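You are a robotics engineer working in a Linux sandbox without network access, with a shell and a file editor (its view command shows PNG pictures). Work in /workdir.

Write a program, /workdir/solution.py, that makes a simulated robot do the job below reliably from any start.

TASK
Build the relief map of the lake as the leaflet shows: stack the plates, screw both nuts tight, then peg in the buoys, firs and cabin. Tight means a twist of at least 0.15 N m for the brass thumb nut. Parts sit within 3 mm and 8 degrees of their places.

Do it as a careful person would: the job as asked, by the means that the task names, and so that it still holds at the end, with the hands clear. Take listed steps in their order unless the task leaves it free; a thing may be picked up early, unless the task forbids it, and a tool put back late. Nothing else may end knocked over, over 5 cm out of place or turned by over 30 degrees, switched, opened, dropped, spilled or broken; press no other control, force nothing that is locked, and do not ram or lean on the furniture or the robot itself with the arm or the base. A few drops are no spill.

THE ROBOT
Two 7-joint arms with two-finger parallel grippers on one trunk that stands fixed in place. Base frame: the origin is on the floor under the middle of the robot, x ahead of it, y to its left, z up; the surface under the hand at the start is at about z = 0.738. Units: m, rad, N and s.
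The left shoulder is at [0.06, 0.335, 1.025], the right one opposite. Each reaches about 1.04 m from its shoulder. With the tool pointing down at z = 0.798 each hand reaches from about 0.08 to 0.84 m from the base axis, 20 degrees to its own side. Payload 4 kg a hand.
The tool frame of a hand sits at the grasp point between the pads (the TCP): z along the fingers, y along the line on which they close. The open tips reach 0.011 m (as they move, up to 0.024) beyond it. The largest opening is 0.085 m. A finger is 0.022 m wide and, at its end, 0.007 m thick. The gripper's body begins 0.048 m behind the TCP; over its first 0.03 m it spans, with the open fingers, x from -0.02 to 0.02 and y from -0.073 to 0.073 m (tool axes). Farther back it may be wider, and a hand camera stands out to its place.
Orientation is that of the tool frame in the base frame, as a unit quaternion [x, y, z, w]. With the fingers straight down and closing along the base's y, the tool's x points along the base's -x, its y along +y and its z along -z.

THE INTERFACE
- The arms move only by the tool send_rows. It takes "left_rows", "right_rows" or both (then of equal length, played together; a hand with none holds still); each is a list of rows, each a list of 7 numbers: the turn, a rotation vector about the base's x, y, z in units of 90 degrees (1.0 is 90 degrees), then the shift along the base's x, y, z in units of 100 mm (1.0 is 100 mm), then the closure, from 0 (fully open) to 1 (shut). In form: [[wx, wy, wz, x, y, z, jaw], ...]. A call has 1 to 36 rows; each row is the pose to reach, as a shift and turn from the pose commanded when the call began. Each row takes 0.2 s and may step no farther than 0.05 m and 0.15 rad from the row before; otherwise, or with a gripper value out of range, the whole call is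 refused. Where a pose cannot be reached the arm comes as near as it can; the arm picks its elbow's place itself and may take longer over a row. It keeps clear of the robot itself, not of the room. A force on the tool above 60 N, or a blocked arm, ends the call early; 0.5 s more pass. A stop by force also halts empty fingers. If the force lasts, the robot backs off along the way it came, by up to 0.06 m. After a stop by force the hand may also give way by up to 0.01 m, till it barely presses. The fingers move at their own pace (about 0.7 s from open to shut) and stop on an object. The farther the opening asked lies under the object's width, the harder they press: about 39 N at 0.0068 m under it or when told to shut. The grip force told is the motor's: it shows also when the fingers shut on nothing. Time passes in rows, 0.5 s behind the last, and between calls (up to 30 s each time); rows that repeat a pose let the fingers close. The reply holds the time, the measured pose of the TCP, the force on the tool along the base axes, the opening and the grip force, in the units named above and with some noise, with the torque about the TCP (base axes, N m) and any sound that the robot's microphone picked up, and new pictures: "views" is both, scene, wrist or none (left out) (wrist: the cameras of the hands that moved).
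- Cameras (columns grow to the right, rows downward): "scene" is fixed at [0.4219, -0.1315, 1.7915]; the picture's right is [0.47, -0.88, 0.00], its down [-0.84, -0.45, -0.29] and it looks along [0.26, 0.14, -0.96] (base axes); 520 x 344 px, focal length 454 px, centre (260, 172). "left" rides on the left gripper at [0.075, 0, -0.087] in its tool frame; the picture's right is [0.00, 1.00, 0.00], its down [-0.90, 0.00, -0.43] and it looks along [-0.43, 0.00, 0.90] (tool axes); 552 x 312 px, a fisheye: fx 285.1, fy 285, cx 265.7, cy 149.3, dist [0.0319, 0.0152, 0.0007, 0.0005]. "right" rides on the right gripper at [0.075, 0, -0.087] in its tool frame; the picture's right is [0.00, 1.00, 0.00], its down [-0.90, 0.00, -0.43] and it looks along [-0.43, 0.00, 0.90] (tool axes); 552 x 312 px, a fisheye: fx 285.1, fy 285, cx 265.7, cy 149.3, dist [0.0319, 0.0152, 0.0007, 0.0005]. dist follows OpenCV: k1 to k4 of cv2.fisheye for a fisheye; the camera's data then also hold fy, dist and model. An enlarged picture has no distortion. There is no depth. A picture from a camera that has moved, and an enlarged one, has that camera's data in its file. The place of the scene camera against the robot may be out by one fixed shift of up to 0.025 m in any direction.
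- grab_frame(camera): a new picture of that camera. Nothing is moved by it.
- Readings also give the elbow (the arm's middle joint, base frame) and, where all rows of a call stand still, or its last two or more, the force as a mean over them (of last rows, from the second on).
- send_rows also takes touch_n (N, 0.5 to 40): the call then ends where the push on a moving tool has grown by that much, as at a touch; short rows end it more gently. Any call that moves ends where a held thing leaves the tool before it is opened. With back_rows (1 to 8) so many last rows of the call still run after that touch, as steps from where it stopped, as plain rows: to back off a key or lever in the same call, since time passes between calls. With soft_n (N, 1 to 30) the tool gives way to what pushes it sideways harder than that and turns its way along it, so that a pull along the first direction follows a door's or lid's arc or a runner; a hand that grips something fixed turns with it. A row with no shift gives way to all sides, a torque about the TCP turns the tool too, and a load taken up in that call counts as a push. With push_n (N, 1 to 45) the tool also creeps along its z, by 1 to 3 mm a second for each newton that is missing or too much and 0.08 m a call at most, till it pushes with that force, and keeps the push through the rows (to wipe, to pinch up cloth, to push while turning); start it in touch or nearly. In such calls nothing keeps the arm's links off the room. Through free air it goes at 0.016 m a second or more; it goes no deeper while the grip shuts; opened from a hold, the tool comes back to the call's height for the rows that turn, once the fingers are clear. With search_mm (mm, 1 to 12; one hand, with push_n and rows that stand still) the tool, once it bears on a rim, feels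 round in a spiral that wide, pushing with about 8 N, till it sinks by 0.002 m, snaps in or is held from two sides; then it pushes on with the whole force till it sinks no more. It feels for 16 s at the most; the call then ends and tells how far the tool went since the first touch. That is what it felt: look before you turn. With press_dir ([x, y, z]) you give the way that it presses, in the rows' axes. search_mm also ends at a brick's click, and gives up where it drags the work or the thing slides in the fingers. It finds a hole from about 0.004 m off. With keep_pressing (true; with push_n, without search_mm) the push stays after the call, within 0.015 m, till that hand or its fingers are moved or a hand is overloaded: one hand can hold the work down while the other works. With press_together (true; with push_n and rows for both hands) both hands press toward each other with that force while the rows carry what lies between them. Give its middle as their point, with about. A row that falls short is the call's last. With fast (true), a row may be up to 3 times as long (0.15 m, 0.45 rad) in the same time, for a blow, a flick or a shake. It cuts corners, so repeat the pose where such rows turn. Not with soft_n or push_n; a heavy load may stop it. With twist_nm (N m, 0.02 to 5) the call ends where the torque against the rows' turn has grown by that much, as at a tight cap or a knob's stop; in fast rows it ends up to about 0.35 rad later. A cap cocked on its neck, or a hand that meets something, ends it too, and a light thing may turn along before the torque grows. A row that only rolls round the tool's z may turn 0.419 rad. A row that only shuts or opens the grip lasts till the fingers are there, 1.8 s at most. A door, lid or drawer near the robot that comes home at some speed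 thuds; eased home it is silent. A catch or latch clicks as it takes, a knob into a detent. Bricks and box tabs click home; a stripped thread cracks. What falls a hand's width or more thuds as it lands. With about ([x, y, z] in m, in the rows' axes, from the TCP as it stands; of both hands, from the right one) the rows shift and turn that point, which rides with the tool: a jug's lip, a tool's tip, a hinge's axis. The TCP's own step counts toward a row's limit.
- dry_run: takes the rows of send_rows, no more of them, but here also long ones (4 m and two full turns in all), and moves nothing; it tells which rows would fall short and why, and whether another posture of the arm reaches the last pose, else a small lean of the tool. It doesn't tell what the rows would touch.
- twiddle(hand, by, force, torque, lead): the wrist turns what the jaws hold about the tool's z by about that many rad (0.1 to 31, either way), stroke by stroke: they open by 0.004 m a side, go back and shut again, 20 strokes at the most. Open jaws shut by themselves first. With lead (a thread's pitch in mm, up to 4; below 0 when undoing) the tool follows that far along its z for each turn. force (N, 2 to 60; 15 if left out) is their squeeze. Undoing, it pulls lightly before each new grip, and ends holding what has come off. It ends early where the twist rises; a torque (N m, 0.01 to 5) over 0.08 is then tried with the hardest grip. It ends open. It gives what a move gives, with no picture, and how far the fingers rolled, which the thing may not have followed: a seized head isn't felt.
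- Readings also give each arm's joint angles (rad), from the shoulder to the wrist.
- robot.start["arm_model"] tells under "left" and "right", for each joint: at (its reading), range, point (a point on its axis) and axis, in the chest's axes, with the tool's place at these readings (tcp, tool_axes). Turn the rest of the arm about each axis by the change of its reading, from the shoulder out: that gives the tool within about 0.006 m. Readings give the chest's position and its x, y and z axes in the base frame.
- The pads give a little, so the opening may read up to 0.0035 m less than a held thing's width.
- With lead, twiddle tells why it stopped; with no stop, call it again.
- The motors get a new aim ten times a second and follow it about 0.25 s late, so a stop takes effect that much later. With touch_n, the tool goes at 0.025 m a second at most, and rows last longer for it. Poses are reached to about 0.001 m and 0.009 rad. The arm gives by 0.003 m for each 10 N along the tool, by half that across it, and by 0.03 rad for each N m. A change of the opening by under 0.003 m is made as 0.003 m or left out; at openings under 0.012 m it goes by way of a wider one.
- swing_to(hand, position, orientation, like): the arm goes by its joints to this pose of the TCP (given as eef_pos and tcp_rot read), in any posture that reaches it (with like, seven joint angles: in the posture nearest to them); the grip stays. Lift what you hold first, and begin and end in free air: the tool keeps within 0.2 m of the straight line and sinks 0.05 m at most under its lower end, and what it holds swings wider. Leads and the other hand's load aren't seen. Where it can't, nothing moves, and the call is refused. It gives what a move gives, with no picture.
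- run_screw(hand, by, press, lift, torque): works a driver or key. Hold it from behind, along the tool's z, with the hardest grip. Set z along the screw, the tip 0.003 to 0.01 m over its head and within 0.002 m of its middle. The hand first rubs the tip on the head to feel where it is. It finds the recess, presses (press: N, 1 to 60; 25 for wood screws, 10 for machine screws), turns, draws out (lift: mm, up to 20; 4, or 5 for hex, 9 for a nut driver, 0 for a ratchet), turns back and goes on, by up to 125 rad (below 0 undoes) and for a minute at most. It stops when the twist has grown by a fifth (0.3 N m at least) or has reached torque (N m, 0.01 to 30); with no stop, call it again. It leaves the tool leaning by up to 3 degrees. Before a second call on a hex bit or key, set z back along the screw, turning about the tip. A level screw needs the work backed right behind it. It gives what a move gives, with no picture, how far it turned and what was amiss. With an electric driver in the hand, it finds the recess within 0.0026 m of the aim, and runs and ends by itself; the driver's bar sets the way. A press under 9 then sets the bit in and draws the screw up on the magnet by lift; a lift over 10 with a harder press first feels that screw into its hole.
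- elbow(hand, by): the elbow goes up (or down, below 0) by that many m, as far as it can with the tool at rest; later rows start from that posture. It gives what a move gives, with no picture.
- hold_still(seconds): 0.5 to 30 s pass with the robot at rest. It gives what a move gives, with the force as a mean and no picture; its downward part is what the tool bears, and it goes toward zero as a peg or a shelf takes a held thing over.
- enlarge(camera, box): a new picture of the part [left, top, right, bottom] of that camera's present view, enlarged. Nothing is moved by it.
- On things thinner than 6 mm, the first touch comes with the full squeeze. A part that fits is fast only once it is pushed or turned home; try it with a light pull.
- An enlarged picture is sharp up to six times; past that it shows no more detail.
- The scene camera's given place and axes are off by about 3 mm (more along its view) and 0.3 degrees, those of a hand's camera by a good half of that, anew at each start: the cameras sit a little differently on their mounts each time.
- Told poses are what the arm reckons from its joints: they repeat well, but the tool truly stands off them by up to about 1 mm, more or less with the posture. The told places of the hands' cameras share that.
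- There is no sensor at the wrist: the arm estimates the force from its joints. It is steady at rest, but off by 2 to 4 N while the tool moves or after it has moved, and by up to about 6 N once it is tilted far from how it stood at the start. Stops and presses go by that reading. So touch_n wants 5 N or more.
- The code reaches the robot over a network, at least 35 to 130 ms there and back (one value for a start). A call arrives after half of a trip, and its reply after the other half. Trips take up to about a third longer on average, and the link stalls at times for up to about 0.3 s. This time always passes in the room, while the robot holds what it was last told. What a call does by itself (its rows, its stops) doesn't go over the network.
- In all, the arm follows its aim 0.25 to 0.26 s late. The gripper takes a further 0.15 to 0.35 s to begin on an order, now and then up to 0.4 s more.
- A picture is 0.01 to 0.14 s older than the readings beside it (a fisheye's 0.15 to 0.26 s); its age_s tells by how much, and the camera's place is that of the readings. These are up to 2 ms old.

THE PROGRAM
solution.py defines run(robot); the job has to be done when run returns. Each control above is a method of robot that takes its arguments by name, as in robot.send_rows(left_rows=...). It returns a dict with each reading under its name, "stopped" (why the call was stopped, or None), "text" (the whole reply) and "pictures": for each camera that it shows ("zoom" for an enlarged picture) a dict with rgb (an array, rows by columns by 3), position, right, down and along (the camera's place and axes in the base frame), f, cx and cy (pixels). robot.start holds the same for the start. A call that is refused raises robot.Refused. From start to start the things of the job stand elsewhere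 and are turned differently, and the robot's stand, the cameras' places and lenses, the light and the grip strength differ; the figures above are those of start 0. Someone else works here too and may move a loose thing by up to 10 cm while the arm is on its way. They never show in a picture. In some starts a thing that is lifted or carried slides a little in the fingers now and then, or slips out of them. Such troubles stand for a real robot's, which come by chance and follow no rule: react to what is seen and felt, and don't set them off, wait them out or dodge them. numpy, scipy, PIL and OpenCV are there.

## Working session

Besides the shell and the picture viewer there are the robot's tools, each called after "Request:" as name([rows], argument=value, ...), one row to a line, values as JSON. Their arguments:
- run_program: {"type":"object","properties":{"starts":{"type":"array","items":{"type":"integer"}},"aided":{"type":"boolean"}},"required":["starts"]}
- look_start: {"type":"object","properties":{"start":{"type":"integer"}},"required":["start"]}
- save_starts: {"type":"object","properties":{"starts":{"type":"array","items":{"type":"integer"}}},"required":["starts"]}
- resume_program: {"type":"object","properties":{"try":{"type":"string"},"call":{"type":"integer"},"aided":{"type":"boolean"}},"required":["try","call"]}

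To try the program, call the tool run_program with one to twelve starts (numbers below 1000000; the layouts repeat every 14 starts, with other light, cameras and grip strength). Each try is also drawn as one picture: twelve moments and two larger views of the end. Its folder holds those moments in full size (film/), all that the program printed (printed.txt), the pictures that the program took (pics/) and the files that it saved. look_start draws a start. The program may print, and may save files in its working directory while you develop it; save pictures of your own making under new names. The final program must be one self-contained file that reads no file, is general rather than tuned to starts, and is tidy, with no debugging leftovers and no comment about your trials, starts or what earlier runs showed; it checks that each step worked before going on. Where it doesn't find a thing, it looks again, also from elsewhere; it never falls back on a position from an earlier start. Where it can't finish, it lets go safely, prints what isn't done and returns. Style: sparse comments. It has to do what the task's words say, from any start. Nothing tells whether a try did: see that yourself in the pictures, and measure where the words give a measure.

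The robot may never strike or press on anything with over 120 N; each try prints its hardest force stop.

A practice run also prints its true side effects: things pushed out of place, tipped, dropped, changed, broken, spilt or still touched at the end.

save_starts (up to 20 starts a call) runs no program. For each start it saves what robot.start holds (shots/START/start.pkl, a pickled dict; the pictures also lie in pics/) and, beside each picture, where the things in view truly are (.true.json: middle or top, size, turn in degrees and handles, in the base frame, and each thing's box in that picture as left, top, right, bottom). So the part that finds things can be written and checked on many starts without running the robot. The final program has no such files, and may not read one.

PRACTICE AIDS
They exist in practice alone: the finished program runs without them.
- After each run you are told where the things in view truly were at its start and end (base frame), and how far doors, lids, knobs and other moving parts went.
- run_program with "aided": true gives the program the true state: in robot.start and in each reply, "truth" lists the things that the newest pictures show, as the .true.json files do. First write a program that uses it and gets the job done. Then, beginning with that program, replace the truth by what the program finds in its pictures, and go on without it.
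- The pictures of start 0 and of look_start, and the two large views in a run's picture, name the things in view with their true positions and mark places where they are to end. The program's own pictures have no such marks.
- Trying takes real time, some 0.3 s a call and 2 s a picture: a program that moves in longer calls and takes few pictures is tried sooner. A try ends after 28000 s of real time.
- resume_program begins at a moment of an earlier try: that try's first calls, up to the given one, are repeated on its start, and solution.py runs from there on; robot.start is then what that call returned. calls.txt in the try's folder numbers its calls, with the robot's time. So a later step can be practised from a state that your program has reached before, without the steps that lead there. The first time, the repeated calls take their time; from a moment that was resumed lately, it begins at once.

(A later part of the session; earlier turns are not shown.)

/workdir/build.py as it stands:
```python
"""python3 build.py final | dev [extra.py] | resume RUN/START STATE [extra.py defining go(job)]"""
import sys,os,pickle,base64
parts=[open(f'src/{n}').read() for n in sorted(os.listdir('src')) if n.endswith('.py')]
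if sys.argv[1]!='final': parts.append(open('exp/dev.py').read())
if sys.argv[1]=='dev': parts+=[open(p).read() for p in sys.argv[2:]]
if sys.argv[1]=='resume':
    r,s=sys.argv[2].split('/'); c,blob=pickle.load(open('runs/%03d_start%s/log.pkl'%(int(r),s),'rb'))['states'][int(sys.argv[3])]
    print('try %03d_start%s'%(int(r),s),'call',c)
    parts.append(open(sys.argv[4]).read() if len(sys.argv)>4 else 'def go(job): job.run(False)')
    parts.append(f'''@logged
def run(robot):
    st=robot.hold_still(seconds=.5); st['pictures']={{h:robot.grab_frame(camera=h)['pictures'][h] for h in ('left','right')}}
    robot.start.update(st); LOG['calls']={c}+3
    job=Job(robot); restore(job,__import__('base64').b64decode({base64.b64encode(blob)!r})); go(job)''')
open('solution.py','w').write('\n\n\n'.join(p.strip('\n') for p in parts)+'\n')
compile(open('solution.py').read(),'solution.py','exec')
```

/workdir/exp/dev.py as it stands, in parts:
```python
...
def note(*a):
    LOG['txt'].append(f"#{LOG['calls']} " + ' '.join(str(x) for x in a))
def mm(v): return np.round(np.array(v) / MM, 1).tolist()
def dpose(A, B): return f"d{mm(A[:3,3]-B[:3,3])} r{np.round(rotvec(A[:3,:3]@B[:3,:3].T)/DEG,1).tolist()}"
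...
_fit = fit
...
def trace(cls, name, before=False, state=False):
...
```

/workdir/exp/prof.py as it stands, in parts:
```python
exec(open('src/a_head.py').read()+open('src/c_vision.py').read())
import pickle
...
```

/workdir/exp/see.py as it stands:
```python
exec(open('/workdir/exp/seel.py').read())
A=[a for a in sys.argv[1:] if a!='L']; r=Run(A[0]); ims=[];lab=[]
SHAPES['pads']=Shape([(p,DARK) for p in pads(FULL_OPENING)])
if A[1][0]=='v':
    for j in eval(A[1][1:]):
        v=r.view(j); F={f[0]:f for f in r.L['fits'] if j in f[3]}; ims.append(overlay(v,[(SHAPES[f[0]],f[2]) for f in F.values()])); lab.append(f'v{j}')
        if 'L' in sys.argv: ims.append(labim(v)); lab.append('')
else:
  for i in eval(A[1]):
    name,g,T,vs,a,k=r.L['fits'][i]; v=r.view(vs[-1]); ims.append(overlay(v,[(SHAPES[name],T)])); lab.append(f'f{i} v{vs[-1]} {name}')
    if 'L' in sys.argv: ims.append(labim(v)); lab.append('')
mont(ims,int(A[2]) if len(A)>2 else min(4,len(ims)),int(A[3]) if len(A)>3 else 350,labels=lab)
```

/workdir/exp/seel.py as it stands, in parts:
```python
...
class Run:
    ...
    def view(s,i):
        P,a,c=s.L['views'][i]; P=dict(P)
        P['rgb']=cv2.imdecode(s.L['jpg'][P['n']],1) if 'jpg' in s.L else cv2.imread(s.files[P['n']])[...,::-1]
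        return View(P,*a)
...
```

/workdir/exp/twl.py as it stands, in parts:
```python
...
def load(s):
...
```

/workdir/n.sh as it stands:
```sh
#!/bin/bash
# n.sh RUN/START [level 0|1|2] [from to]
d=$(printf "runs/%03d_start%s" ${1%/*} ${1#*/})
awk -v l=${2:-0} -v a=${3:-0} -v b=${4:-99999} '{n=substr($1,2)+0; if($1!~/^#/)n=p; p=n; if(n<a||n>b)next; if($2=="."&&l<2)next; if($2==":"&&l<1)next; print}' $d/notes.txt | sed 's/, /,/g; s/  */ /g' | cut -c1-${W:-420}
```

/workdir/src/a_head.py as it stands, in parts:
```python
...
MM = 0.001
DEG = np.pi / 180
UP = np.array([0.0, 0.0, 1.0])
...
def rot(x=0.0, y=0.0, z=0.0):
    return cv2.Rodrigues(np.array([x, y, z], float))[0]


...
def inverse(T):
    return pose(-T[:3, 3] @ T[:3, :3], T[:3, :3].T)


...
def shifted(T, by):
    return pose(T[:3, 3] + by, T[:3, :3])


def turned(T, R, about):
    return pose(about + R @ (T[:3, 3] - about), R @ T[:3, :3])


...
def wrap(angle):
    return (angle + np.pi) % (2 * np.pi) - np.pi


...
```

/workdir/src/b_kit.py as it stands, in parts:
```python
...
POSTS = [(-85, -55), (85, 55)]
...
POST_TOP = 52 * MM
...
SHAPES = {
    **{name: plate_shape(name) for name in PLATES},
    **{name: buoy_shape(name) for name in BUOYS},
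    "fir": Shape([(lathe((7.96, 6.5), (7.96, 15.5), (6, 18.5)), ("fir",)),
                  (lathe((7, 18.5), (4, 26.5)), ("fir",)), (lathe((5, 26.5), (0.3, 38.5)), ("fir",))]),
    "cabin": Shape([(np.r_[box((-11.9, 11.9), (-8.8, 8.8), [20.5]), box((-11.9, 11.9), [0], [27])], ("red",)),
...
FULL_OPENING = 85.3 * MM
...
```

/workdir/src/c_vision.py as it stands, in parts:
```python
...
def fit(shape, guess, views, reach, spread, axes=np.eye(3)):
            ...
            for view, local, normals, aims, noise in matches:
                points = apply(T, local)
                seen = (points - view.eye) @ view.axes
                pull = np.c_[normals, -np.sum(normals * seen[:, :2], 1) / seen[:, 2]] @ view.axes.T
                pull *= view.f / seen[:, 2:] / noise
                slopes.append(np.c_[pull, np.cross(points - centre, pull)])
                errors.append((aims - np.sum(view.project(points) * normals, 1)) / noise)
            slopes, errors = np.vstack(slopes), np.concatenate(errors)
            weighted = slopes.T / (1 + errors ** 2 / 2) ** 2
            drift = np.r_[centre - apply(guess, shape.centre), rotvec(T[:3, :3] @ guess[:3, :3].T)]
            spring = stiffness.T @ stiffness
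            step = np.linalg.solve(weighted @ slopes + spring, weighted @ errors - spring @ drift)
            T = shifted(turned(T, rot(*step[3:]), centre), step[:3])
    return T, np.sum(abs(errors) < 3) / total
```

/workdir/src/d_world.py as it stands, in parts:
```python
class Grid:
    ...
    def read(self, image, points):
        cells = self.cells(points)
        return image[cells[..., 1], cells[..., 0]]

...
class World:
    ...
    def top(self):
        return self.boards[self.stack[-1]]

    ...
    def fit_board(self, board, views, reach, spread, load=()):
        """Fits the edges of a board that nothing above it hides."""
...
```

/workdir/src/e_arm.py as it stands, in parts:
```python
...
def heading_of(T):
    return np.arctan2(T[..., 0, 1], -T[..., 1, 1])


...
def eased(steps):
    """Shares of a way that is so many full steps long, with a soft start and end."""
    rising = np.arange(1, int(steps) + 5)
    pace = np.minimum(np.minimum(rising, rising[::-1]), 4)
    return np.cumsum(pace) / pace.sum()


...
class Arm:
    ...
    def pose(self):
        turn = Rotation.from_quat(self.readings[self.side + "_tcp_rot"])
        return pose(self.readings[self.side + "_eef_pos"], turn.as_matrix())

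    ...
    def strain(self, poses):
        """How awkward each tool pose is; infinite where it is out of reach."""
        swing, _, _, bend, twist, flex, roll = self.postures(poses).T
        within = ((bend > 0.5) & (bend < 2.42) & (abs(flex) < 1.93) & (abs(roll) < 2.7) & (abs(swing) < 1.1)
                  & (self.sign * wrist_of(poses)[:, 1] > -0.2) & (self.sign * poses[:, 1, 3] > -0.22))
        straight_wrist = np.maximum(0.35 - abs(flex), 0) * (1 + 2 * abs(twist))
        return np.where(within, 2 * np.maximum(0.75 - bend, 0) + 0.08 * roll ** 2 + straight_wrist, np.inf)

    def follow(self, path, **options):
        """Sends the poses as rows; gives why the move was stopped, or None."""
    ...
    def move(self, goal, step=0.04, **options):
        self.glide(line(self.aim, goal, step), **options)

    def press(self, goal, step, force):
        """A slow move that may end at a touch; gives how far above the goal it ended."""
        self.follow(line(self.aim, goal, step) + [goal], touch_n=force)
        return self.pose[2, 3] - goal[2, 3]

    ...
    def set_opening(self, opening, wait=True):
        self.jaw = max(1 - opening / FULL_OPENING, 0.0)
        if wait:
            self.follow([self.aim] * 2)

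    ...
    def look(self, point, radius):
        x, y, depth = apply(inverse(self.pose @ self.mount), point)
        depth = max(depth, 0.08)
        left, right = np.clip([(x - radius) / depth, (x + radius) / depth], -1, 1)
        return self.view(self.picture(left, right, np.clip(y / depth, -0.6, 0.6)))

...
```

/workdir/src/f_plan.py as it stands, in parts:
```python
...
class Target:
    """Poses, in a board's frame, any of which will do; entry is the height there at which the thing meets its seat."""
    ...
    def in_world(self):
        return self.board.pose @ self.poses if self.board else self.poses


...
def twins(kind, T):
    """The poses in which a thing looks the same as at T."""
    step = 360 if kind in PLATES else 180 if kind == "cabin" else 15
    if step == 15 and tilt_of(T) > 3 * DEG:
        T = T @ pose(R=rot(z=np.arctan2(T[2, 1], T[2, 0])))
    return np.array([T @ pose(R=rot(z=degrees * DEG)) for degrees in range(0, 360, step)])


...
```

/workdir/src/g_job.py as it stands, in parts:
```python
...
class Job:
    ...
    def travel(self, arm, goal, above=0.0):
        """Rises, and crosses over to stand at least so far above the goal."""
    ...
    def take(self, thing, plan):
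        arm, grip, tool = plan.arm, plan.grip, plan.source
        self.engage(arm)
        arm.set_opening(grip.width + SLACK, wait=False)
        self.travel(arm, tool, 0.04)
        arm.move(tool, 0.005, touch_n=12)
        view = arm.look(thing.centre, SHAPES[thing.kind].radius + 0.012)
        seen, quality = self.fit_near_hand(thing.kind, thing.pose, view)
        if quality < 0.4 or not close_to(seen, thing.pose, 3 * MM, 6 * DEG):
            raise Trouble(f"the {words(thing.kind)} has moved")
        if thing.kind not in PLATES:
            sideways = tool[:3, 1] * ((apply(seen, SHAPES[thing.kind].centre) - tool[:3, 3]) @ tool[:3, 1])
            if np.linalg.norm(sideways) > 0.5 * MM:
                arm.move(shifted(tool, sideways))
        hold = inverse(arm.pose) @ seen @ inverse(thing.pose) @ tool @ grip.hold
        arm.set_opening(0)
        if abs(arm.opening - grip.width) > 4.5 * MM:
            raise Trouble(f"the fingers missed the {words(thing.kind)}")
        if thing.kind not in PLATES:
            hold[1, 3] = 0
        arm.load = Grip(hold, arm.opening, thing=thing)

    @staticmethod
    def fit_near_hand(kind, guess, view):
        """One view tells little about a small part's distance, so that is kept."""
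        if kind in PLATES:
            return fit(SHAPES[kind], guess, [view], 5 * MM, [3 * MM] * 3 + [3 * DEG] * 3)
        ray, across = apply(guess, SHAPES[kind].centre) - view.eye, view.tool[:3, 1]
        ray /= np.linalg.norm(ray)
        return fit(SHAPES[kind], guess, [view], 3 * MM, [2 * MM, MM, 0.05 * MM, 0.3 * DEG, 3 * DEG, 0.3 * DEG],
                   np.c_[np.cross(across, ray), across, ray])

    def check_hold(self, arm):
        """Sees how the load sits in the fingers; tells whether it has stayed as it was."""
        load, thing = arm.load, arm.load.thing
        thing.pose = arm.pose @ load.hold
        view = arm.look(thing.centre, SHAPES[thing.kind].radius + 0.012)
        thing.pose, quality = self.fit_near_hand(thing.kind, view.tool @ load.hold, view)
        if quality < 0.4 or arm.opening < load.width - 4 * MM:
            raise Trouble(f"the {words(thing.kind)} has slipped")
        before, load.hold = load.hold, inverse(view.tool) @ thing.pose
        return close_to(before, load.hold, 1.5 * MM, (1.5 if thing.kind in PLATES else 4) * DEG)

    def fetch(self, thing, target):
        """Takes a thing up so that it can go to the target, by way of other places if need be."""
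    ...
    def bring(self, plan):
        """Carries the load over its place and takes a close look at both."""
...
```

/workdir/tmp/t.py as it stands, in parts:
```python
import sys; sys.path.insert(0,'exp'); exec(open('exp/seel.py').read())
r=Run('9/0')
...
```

```bash
cd /workdir && python3 exp/see.py 12/0 "v[8,10,11,12,13,14]" 6 260; grep -A24 "^#265 time" runs/012*/notes.txt | grep -v "^left_\|^right_\|^chest" | head; grep -A5 "^#261 time" runs/012*/notes.txt
```

```text
#265 time: 680.3
fingers rolled: 3.944
strokes: 5
stopped: the twist at the wrist rose to the torque asked for
#267   . l twiddle {'by': 31, 'lead': 1.0, 'torque': 0.25} t 691.8 [685.6, 104.5, 812.7] F [-0.5, 0.0, 0.0] T [-0.17, -0.14, -0.09] w 31.5 0.0 the twist at the wrist rose to the torque asked for
#261 time: 561.6
left_eef_pos: [0.6859, 0.1039, 0.8149]
left_tcp_rot: [0.131, 0.991, 0.006, -0.005]
left_wrist_force: [-1.4, 0.5, 0.8]
left_mean force: [-1.36, 0.58, -0.04]
left_ft_torque: [-0.17, -0.24, -0.09]
```

View /workdir/tmp/m.png

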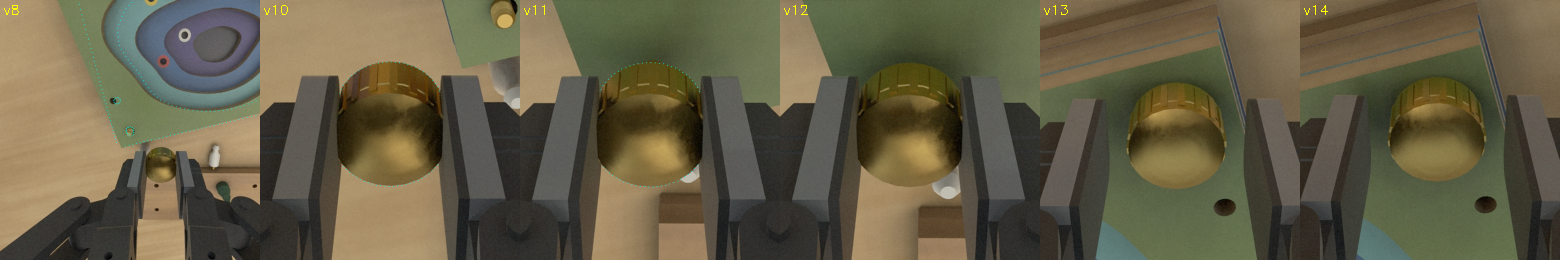

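```bash
cd /workdir && tail -2 runs/012_start0/calls.txt
cat > exp/r2.py <<'E'
def mark(self): pass
Job.mark=mark; trace(Job,'mark',state=True)
def go(job):
    w=job.world; base=w.boards['base']
    for a in job.arms: a.aim=a.pose; a.jaw=1-a.opening/FULL_OPENING
    n1,nut=sorted([p for p in w.loose if p.kind=='nut'],key=lambda p:p.pose[0,3])
    w.loose.remove(n1); n1.pose=base.pose@pose(np.r_[POSTS[0],44]*MM); w.fitted[POSTS[0]]=n1; job.tight.add(POSTS[0])
    t=Target(base,twins('nut',pose(np.r_[POSTS[1],44]*MM)),entry=POST_TOP,turning=True)
    plan=job.fetch(nut,t); a=plan.arm; job.bring(plan)
    tool=t.in_world()[plan.choice]@inverse(a.load.hold); H=a.load.hold; c=t.in_world()[0][:3,3]
    angs=np.arange(-150,151,5)*DEG; ok=np.isfinite(a.strain(np.array([turned(tool,rot(z=x),c) for x in angs]))); lo,hi=angs[ok].min(),angs[ok].max(); note('seat',lo/DEG,hi/DEG)
    at=lambda x,z: shifted(turned(tool,rot(z=x),c),z*UP)
    job.travel(a,at(hi,0),.025); a.move(at(hi,.012),.005); job.check_hold(a); z=a.press(at(hi,.003),.001,6)+.003; total=0
    def see():
        v=a.look(c,.06); T,q=w.fit_board(w.top,[v],.008,[.005,.005,.001,.001,.001,.1])
        N,q=_fit(SHAPES['nut'],shifted(T@inverse(w.top.pose)@t.in_world()[0],z*UP),[v],.003,[.0002,.0002,.003,.01,.01,.001])
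        return f"base {dpose(T,w.top.pose)} nut {mm(N[:3,3]-c)} q{q:.2f}"
    n=0
    for i in range(30):
        f=eased((hi-lo)/(.13 if z>.0015 else .04))
        st=a.follow([at(hi-s*(hi-lo),z-s*(hi-lo)/6283) for s in f],twist_nm=.3 if n<2 else .5)
        did=wrap(heading_of(at(hi,0))-heading_of(a.pose)); total+=did; z=max(z-did/6283,0); rd=a.readings
        o=f"S {did:.2f} {total:.1f} z{z/MM:.1f} F{rd[a.side+'_wrist_force']} Tz{rd[a.side+'_ft_torque'][2]} g{rd[a.side+'_grasp_force']} {(st or '')[11:70]}"
        a.set_opening(.027); a.load=None; o+=f" open Tz{rd[a.side+'_ft_torque'][2]}"
        a.follow([at(hi-did+s*did,z) for s in eased(did/.13)]+[at(hi,z)]*2); note(o,see() if i%3==0 or st else '')
        n+=bool(st)
        if n>=4: break
        a.set_opening(.0195 if n<2 else 0)
    a.move(shifted(a.aim,.05*UP)); w.loose.remove(nut); nut.pose=t.in_world()[0]; w.fitted[POSTS[1]]=nut; job.tight.add(POSTS[1]); job.mark()
E
python3 build.py resume 12/0 0 exp/r2.py
```

```text
267 691.8 s twiddle
268 691.9 s enlarge
try 012_start0 call 238
```

Request:
resume_program(try="012_start0", call=268)

```text
start 0: the program ran to its end; ended at 719 s after 13 calls; force stops 0; side effects: none; picture: runs/013_start0/film.png
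truly, at the start (base frame, m): purple contour plate middle [0.766, 0.263, 0.741], turned -93.0 degrees; blue contour plate middle [0.593, -0.233, 0.741], turned -89.0 degrees; teal contour plate middle [0.529, 0.28, 0.741], turned -78.0 degrees; green contour plate middle [0.766, -0.238, 0.741], turned -91.0 degrees; red buoy peg middle [0.827, 0.2, 0.763], turned 18.0 degrees; red buoy peg middle [0.534, -0.228, 0.763], turned 159.0 degrees; yellow buoy peg middle [0.741, -0.25, 0.755], turned -12.0 degrees; yellow buoy peg middle [0.587, -0.306, 0.763], turned 55.0 degrees; white buoy peg middle [0.646, 0.104, 0.755], turned 138.0 degrees; white buoy peg middle [0.608, 0.026, 0.743], turned -106.0 degrees; little fir middle [0.57, 0.324, 0.765], turned -88.0 degrees; little fir middle [0.499, -0.107, 0.757], turned -160.0 degrees; little fir middle [0.674, -0.106, 0.757], turned -1.0 degrees; little cabin middle [0.459, -0.152, 0.751], turned 30.0 degrees; brass thumb nut middle [0.712, -0.397, 0.744], turned -166.0 degrees; brass thumb nut middle [0.642, -0.39, 0.744], turned 160.0 degrees
truly, at the end (base frame, m): purple contour plate middle [0.74, 0.02, 0.755], turned -90.0 degrees; blue contour plate middle [0.741, 0.021, 0.763], turned -90.0 degrees; teal contour plate middle [0.74, 0.02, 0.771], turned -90.0 degrees; green contour plate middle [0.741, 0.019, 0.779], turned -90.0 degrees; red buoy peg middle [0.546, -0.056, 0.761], turned -18.0 degrees; yellow buoy peg middle [0.741, -0.25, 0.755], turned -12.0 degrees; yellow buoy peg middle [0.505, -0.045, 0.761], turned 87.0 degrees; white buoy peg middle [0.646, 0.104, 0.755], turned 138.0 degrees; white buoy peg middle [0.608, 0.026, 0.743], turned -106.0 degrees; little fir middle [0.568, 0.025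, 0.763], turned -118.0 degrees; little fir middle [0.499, -0.107, 0.757], turned -160.0 degrees; little fir middle [0.674, -0.106, 0.757], turned -1.0 degrees; little cabin middle [0.459, -0.152, 0.751], turned 30.0 degrees; brass thumb nut middle [0.712, -0.397, 0.744], turned -166.0 degrees; brass thumb nut middle [0.686, 0.105, 0.79], turned 2.0 degrees; walnut base board middle [0.741, 0.02, 0.764], turned -90.0 degrees
self, *a, **k)
  File "solution.py", line 1339, in take
    raise Trouble(f"the {words(thing.kind)} has moved")
<run_path>.Trouble: the nut has moved
```

```bash
cd /workdir && ./n.sh 13/0 0
```

```text
#241 plan nut@[711,-397,739] = [right c1.5 g0.7 w21 h-35 l25 -> base [796,-67] h16 l25] 0s
#247 refine_part nut@[712,-396,739] (,) = 1s
#247 TAKE nut@[712,-396,739] [right c1.5 g0.7 w21 h13 l25 -> base [796,-67] h16 l25]
#251 TROUBLE the nut has moved
#251 run:1557 run:1600 go:1573 fetch:1379 g:1531 take:1339 Trouble('the nut has moved')
```

```bash
cd /workdir && ./n.sh 13/0 1 | grep fit; python3 exp/see.py 13/0 "[0,1]" L 4 300; cp tmp/m.png tmp/a.png;  python3 exp/see.py 12/0 "[8,7]" L 4 300; python3 -c "
import cv2,numpy as np; cv2.imwrite('tmp/m.png',np.vstack([cv2.imread('tmp/a.png'),cv2.imread('tmp/m.png')]))"
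```

```text
#247 : fit 0 refine_part nut [0,1] q1.00 d[0.0,0.0,-0.0] r[-0.0,0.0,-0.1]
#251 : fit 1 fit_near_hand nut [2] q0.91 d[-1.1,-1.8,0.2] r[-1.6,7.0,-0.1]
```

View /workdir/tmp/m.png

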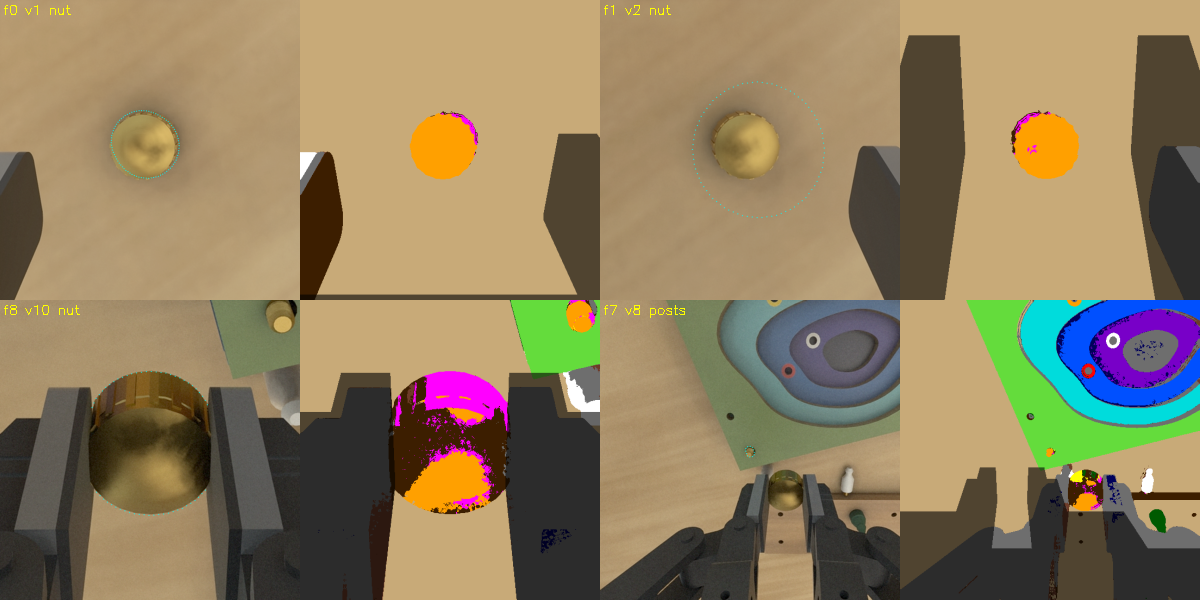

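```bash
cd /workdir && python3 - <<'E'
p='exp/seel.py'; s=open(p).read()
s=s.replace("s.files[P['n']]","s.files[P['n']-s.L['n']]"); open(p,'w').write(s)
p='src/c_vision.py'; s=open(p).read()
s=s.replace("            weighted = slopes.T / (1 + errors ** 2 / 2) ** 2\n","            # Neighbouring edge points err together, so many of them count as few.\n            weighted = slopes.T / (1 + errors ** 2 / 2) ** 2 / np.sqrt(len(errors))\n")
open(p,'w').write(s)
p='src/g_job.py'; s=open(p).read()
s=s.replace("self.fit_near_hand(thing.kind, thing.pose, view)","self.fit_near_hand(thing.kind, thing.pose, view, 0.05 * DEG)")
s=s.replace("def fit_near_hand(kind, guess, view):","def fit_near_hand(kind, guess, view, swivel):")
s=s.replace("0.3 * DEG, 3 * DEG, 0.3 * DEG]","0.3 * DEG, swivel, 0.3 * DEG]")
s=s.replace("self.fit_near_hand(thing.kind, view.tool @ load.hold, view)","self.fit_near_hand(thing.kind, view.tool @ load.hold, view,\n                                                 (0.1 if thing.kind == \"nut\" else 2) * DEG)")
open(p,'w').write(s)
E
ls runs/011_start0/pics/*zoom.png | wc -l; python3 -c "
import pickle; print(pickle.load(open('runs/011_start0/log.pkl','rb'))['n'])"; python3 build.py resume 12/0 0 exp/r2.py
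```

```text
86
86
try 012_start0 call 238
```

Request:
resume_program(try="012_start0", call=268)

```text
start 0: the program ran to its end; ended at 1068 s after 148 calls; force stops 0; side effects: none; picture: runs/014_start0/film.png
truly, at the start (base frame, m): purple contour plate middle [0.766, 0.263, 0.741], turned -93.0 degrees; blue contour plate middle [0.593, -0.233, 0.741], turned -89.0 degrees; teal contour plate middle [0.529, 0.28, 0.741], turned -78.0 degrees; green contour plate middle [0.766, -0.238, 0.741], turned -91.0 degrees; red buoy peg middle [0.827, 0.2, 0.763], turned 18.0 degrees; red buoy peg middle [0.534, -0.228, 0.763], turned 159.0 degrees; yellow buoy peg middle [0.741, -0.25, 0.755], turned -12.0 degrees; yellow buoy peg middle [0.587, -0.306, 0.763], turned 55.0 degrees; white buoy peg middle [0.646, 0.104, 0.755], turned 138.0 degrees; white buoy peg middle [0.608, 0.026, 0.743], turned -106.0 degrees; little fir middle [0.57, 0.324, 0.765], turned -88.0 degrees; little fir middle [0.499, -0.107, 0.757], turned -160.0 degrees; little fir middle [0.674, -0.106, 0.757], turned -1.0 degrees; little cabin middle [0.459, -0.152, 0.751], turned 30.0 degrees; brass thumb nut middle [0.712, -0.397, 0.744], turned -166.0 degrees; brass thumb nut middle [0.642, -0.39, 0.744], turned 160.0 degrees
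truly, at the end (base frame, m): purple contour plate middle [0.737, 0.012, 0.755], turned -94.0 degrees; blue contour plate middle [0.738, 0.012, 0.763], turned -94.0 degrees; teal contour plate middle [0.737, 0.011, 0.771], turned -94.0 degrees; green contour plate middle [0.738, 0.011, 0.779], turned -94.0 degrees; red buoy peg middle [0.546, -0.056, 0.761], turned -18.0 degrees; red buoy peg middle [0.538, 0.077, 0.761], turned -174.0 degrees; yellow buoy peg middle [0.505, -0.045, 0.761], turned 87.0 degrees; white buoy peg middle [0.646, 0.104, 0.755], turned 138.0 degrees; white buoy peg middle [0.608, 0.026, 0.743], turned -106.0 degrees; little fir middle [0.568, 0.025, 0.763], turned -118.0 degrees; little fir middle [0.499, -0.107, 0.757], turned -160.0 degrees; little fir middle [0.674, -0.106, 0.757], turned -1.0 degrees; little cabin middle [0.459, -0.152, 0.751], turned 30.0 degrees; brass thumb nut middle [0.787, -0.077, 0.79], turned 18.0 degrees; brass thumb nut middle [0.688, 0.1, 0.79], turned -2.0 degrees; walnut base board middle [0.738, 0.012, 0.764], turned -94.0 degrees
```

```bash
cd /workdir && ./n.sh 14/0 0
```

```text
#241 plan nut@[711,-397,739] = [right c1.5 g0.7 w21 h-35 l25 -> base [796,-67] h16 l25] 0s
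#247 refine_part nut@[713,-396,739] (,) = 1s
#247 TAKE nut@[713,-396,739] [right c1.5 g0.7 w21 h15 l25 -> base [796,-67] h16 l25]
#259 seat -45.0 55.0
#263 press 0.0010 6 = 0.0039 0s
#267 S 1.74 1.7 z6.7 F[0.9,1.3,0.8] Tz-0.11 g38.9 open Tz-0.1 base d[0.5,-1.4,-0.3] r[0.0,0.0,-0.4] nut [-0.2,-1.8,7.3] q0.34
#271 S 1.75 3.5 z6.4 F[0.4,-1.9,0.2] Tz0.03 g17.1 open Tz-0.02 
#275 S 1.75 5.2 z6.1 F[2.2,-1.3,-0.2] Tz-0.08 g36.9 open Tz-0.01 
#280 S 1.75 7.0 z5.8 F[-0.4,-2.3,0.3] Tz0.07 g37.3 open Tz0.0 base d[0.0,-1.7,-0.0] r[-0.0,-0.0,-0.8] nut [-1.3,-2.4,6.7] q0.38
#284 S 1.75 8.7 z5.5 F[2.0,-2.0,1.8] Tz-0.05 g17.8 open Tz-0.01 
#288 S 1.74 10.5 z5.3 F[-0.1,-3.2,0.3] Tz-0.01 g17.5 open Tz0.02 
#293 S 1.75 12.2 z5.0 F[0.4,-2.7,-0.4] Tz-0.05 g4.3 open Tz-0.1 base d[-0.2,-1.8,-0.2] r[0.0,0.0,-0.7] nut [-1.5,-2.5,6.1] q0.43
#297 S 1.74 14.0 z4.7 F[0.4,-1.9,0.3] Tz0.08 g37.0 open Tz-0.03 
#301 S 1.75 15.7 z4.4 F[-1.6,-0.7,0.5] Tz-0.03 g17.9 open Tz-0.12 
#306 S 1.74 17.5 z4.2 F[0.8,-2.5,0.5] Tz0.07 g17.4 open Tz-0.13 base d[-0.1,-1.5,-0.1] r[0.0,-0.0,-0.6] nut [-1.0,-2.0,5.6] q0.36
#310 S 1.75 19.2 z3.9 F[0.0,-1.2,1.6] Tz-0.11 g4.9 open Tz-0.01 
#314 S 1.75 21.0 z3.6 F[0.0,-1.9,-0.2] Tz-0.02 g4.3 open Tz-0.1 
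#319 S 1.75 22.7 z3.3 F[0.1,-2.5,1.0] Tz0.0 g4.0 open Tz-0.02 base d[-0.2,-1.9,0.0] r[0.0,-0.0,-0.8] nut [-1.4,-2.5,5.4] q0.36
#323 S 1.75 24.5 z3.0 F[-0.6,-2.2,0.7] Tz-0.02 g37.6 open Tz-0.03 
#327 S 1.75 26.2 z2.8 F[0.3,-2.0,1.0] Tz0.01 g17.1 open Tz0.01 
#332 S 1.75 28.0 z2.5 F[0.3,-2.3,0.3] Tz0.04 g36.8 open Tz0.01 base d[-0.7,-2.5,-0.0] r[0.0,-0.0,-1.0] nut [-2.3,-3.4,5.0] q0.39
#336 S 1.75 29.7 z2.2 F[0.1,-2.0,0.5] Tz-0.08 g37.0 open Tz0.03 
#340 S 1.75 31.5 z1.9 F[0.8,-2.2,0.2] Tz-0.06 g36.8 open Tz-0.03 
#345 S 1.75 33.2 z1.6 F[0.7,-1.4,-0.3] Tz-0.08 g5.1 open Tz-0.06 base d[-0.3,-2.5,0.1] r[-0.0,-0.0,-0.7] nut [-1.7,-3.1,2.8] q0.55
#349 S 1.75 35.0 z1.4 F[0.7,-2.7,0.6] Tz0.01 g36.7 open Tz0.08 
#354 S 1.74 36.7 z1.1 F[0.0,-2.1,1.4] Tz0.11 g17.6 open Tz0.15 
#360 S 1.74 38.4 z0.8 F[-0.1,-1.4,0.6] Tz0.04 g18.0 open Tz-0.15 base d[-0.7,-1.7,-0.3] r[0.0,0.0,-0.5] nut [-1.8,-2.1,1.6] q0.61
#365 S 1.75 40.2 z0.5 F[-1.6,-1.0,2.5] Tz-0.01 g16.5 open Tz-0.05 
#370 S 0.17 40.4 z0.5 F[1.7,0.2,-0.2] Tz0.18 g3.3 row 6 (right hand): the held thing left the tool; the comma open Tz0.17 base d[-1.4,-1.9,-0.2] r[0.0,-0.0,-1.1] nut [-3.3,-2.8,1.6] q0.65
#375 S 0.24 40.6 z0.5 F[1.2,1.3,-0.4] Tz-0.07 g1.4 row 8 (right hand): the held thing left the tool; the comma open Tz-0.01 base d[-0.9,-1.8,-0.3] r[0.0,0.0,-0.8] nut [-2.4,-2.5,1.1] q0.50
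#380 S 1.36 42.0 z0.3 F[2.3,-0.5,1.1] Tz-0.04 g27.6 row 36 (right hand): the held thing left the tool; the comm open Tz0.03 base d[0.0,0.0,0.0] r[0.0,-0.0,-0.0] nut [-0.0,0.0,0.3] q0.00
#385 S 0.66 42.6 z0.2 F[1.7,1.1,0.7] Tz-0.08 g28.8 row 19 (right hand): the held thing left the tool; the comm open Tz-0.15 base d[-2.4,-9.5,-0.5] r[0.0,0.0,-4.1] nut [-8.8,-13.1,1.4] q0.48
#386 mark = 0s
```

```bash
cd /workdir && ls && wc -l src/* && cat build.py
```

```text
build.py
exp
n.sh
pics
runs
shots
solution.py
src
start0
tmp
  104 src/a_head.py
  150 src/b_kit.py
  229 src/c_vision.py
  314 src/d_world.py
  171 src/e_arm.py
  229 src/f_plan.py
  275 src/g_job.py
 1472 total
"""python3 build.py final | dev [extra.py] | resume RUN/START STATE [extra.py defining go(job)]"""
import sys,os,pickle,base64
parts=[open(f'src/{n}').read() for n in sorted(os.listdir('src')) if n.endswith('.py')]
if sys.argv[1]!='final': parts.append(open('exp/dev.py').read())
if sys.argv[1]=='dev': parts+=[open(p).read() for p in sys.argv[2:]]
if sys.argv[1]=='resume':
    r,s=sys.argv[2].split('/'); c,blob=pickle.load(open('runs/%03d_start%s/log.pkl'%(int(r),s),'rb'))['states'][int(sys.argv[3])]
    print('try %03d_start%s'%(int(r),s),'call',c)
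    parts.append(open(sys.argv[4]).read() if len(sys.argv)>4 else 'def go(job): job.run(False)')
    parts.append(f'''@logged
def run(robot):
    st=robot.hold_still(seconds=.5); st['pictures']={{h:robot.grab_frame(camera=h)['pictures'][h] for h in ('left','right')}}
    robot.start.update(st); LOG['calls']={c}+3
    job=Job(robot); restore(job,__import__('base64').b64decode({base64.b64encode(blob)!r})); go(job)''')
open('solution.py','w').write('\n\n\n'.join(p.strip('\n') for p in parts)+'\n')
compile(open('solution.py').read(),'solution.py','exec')
```

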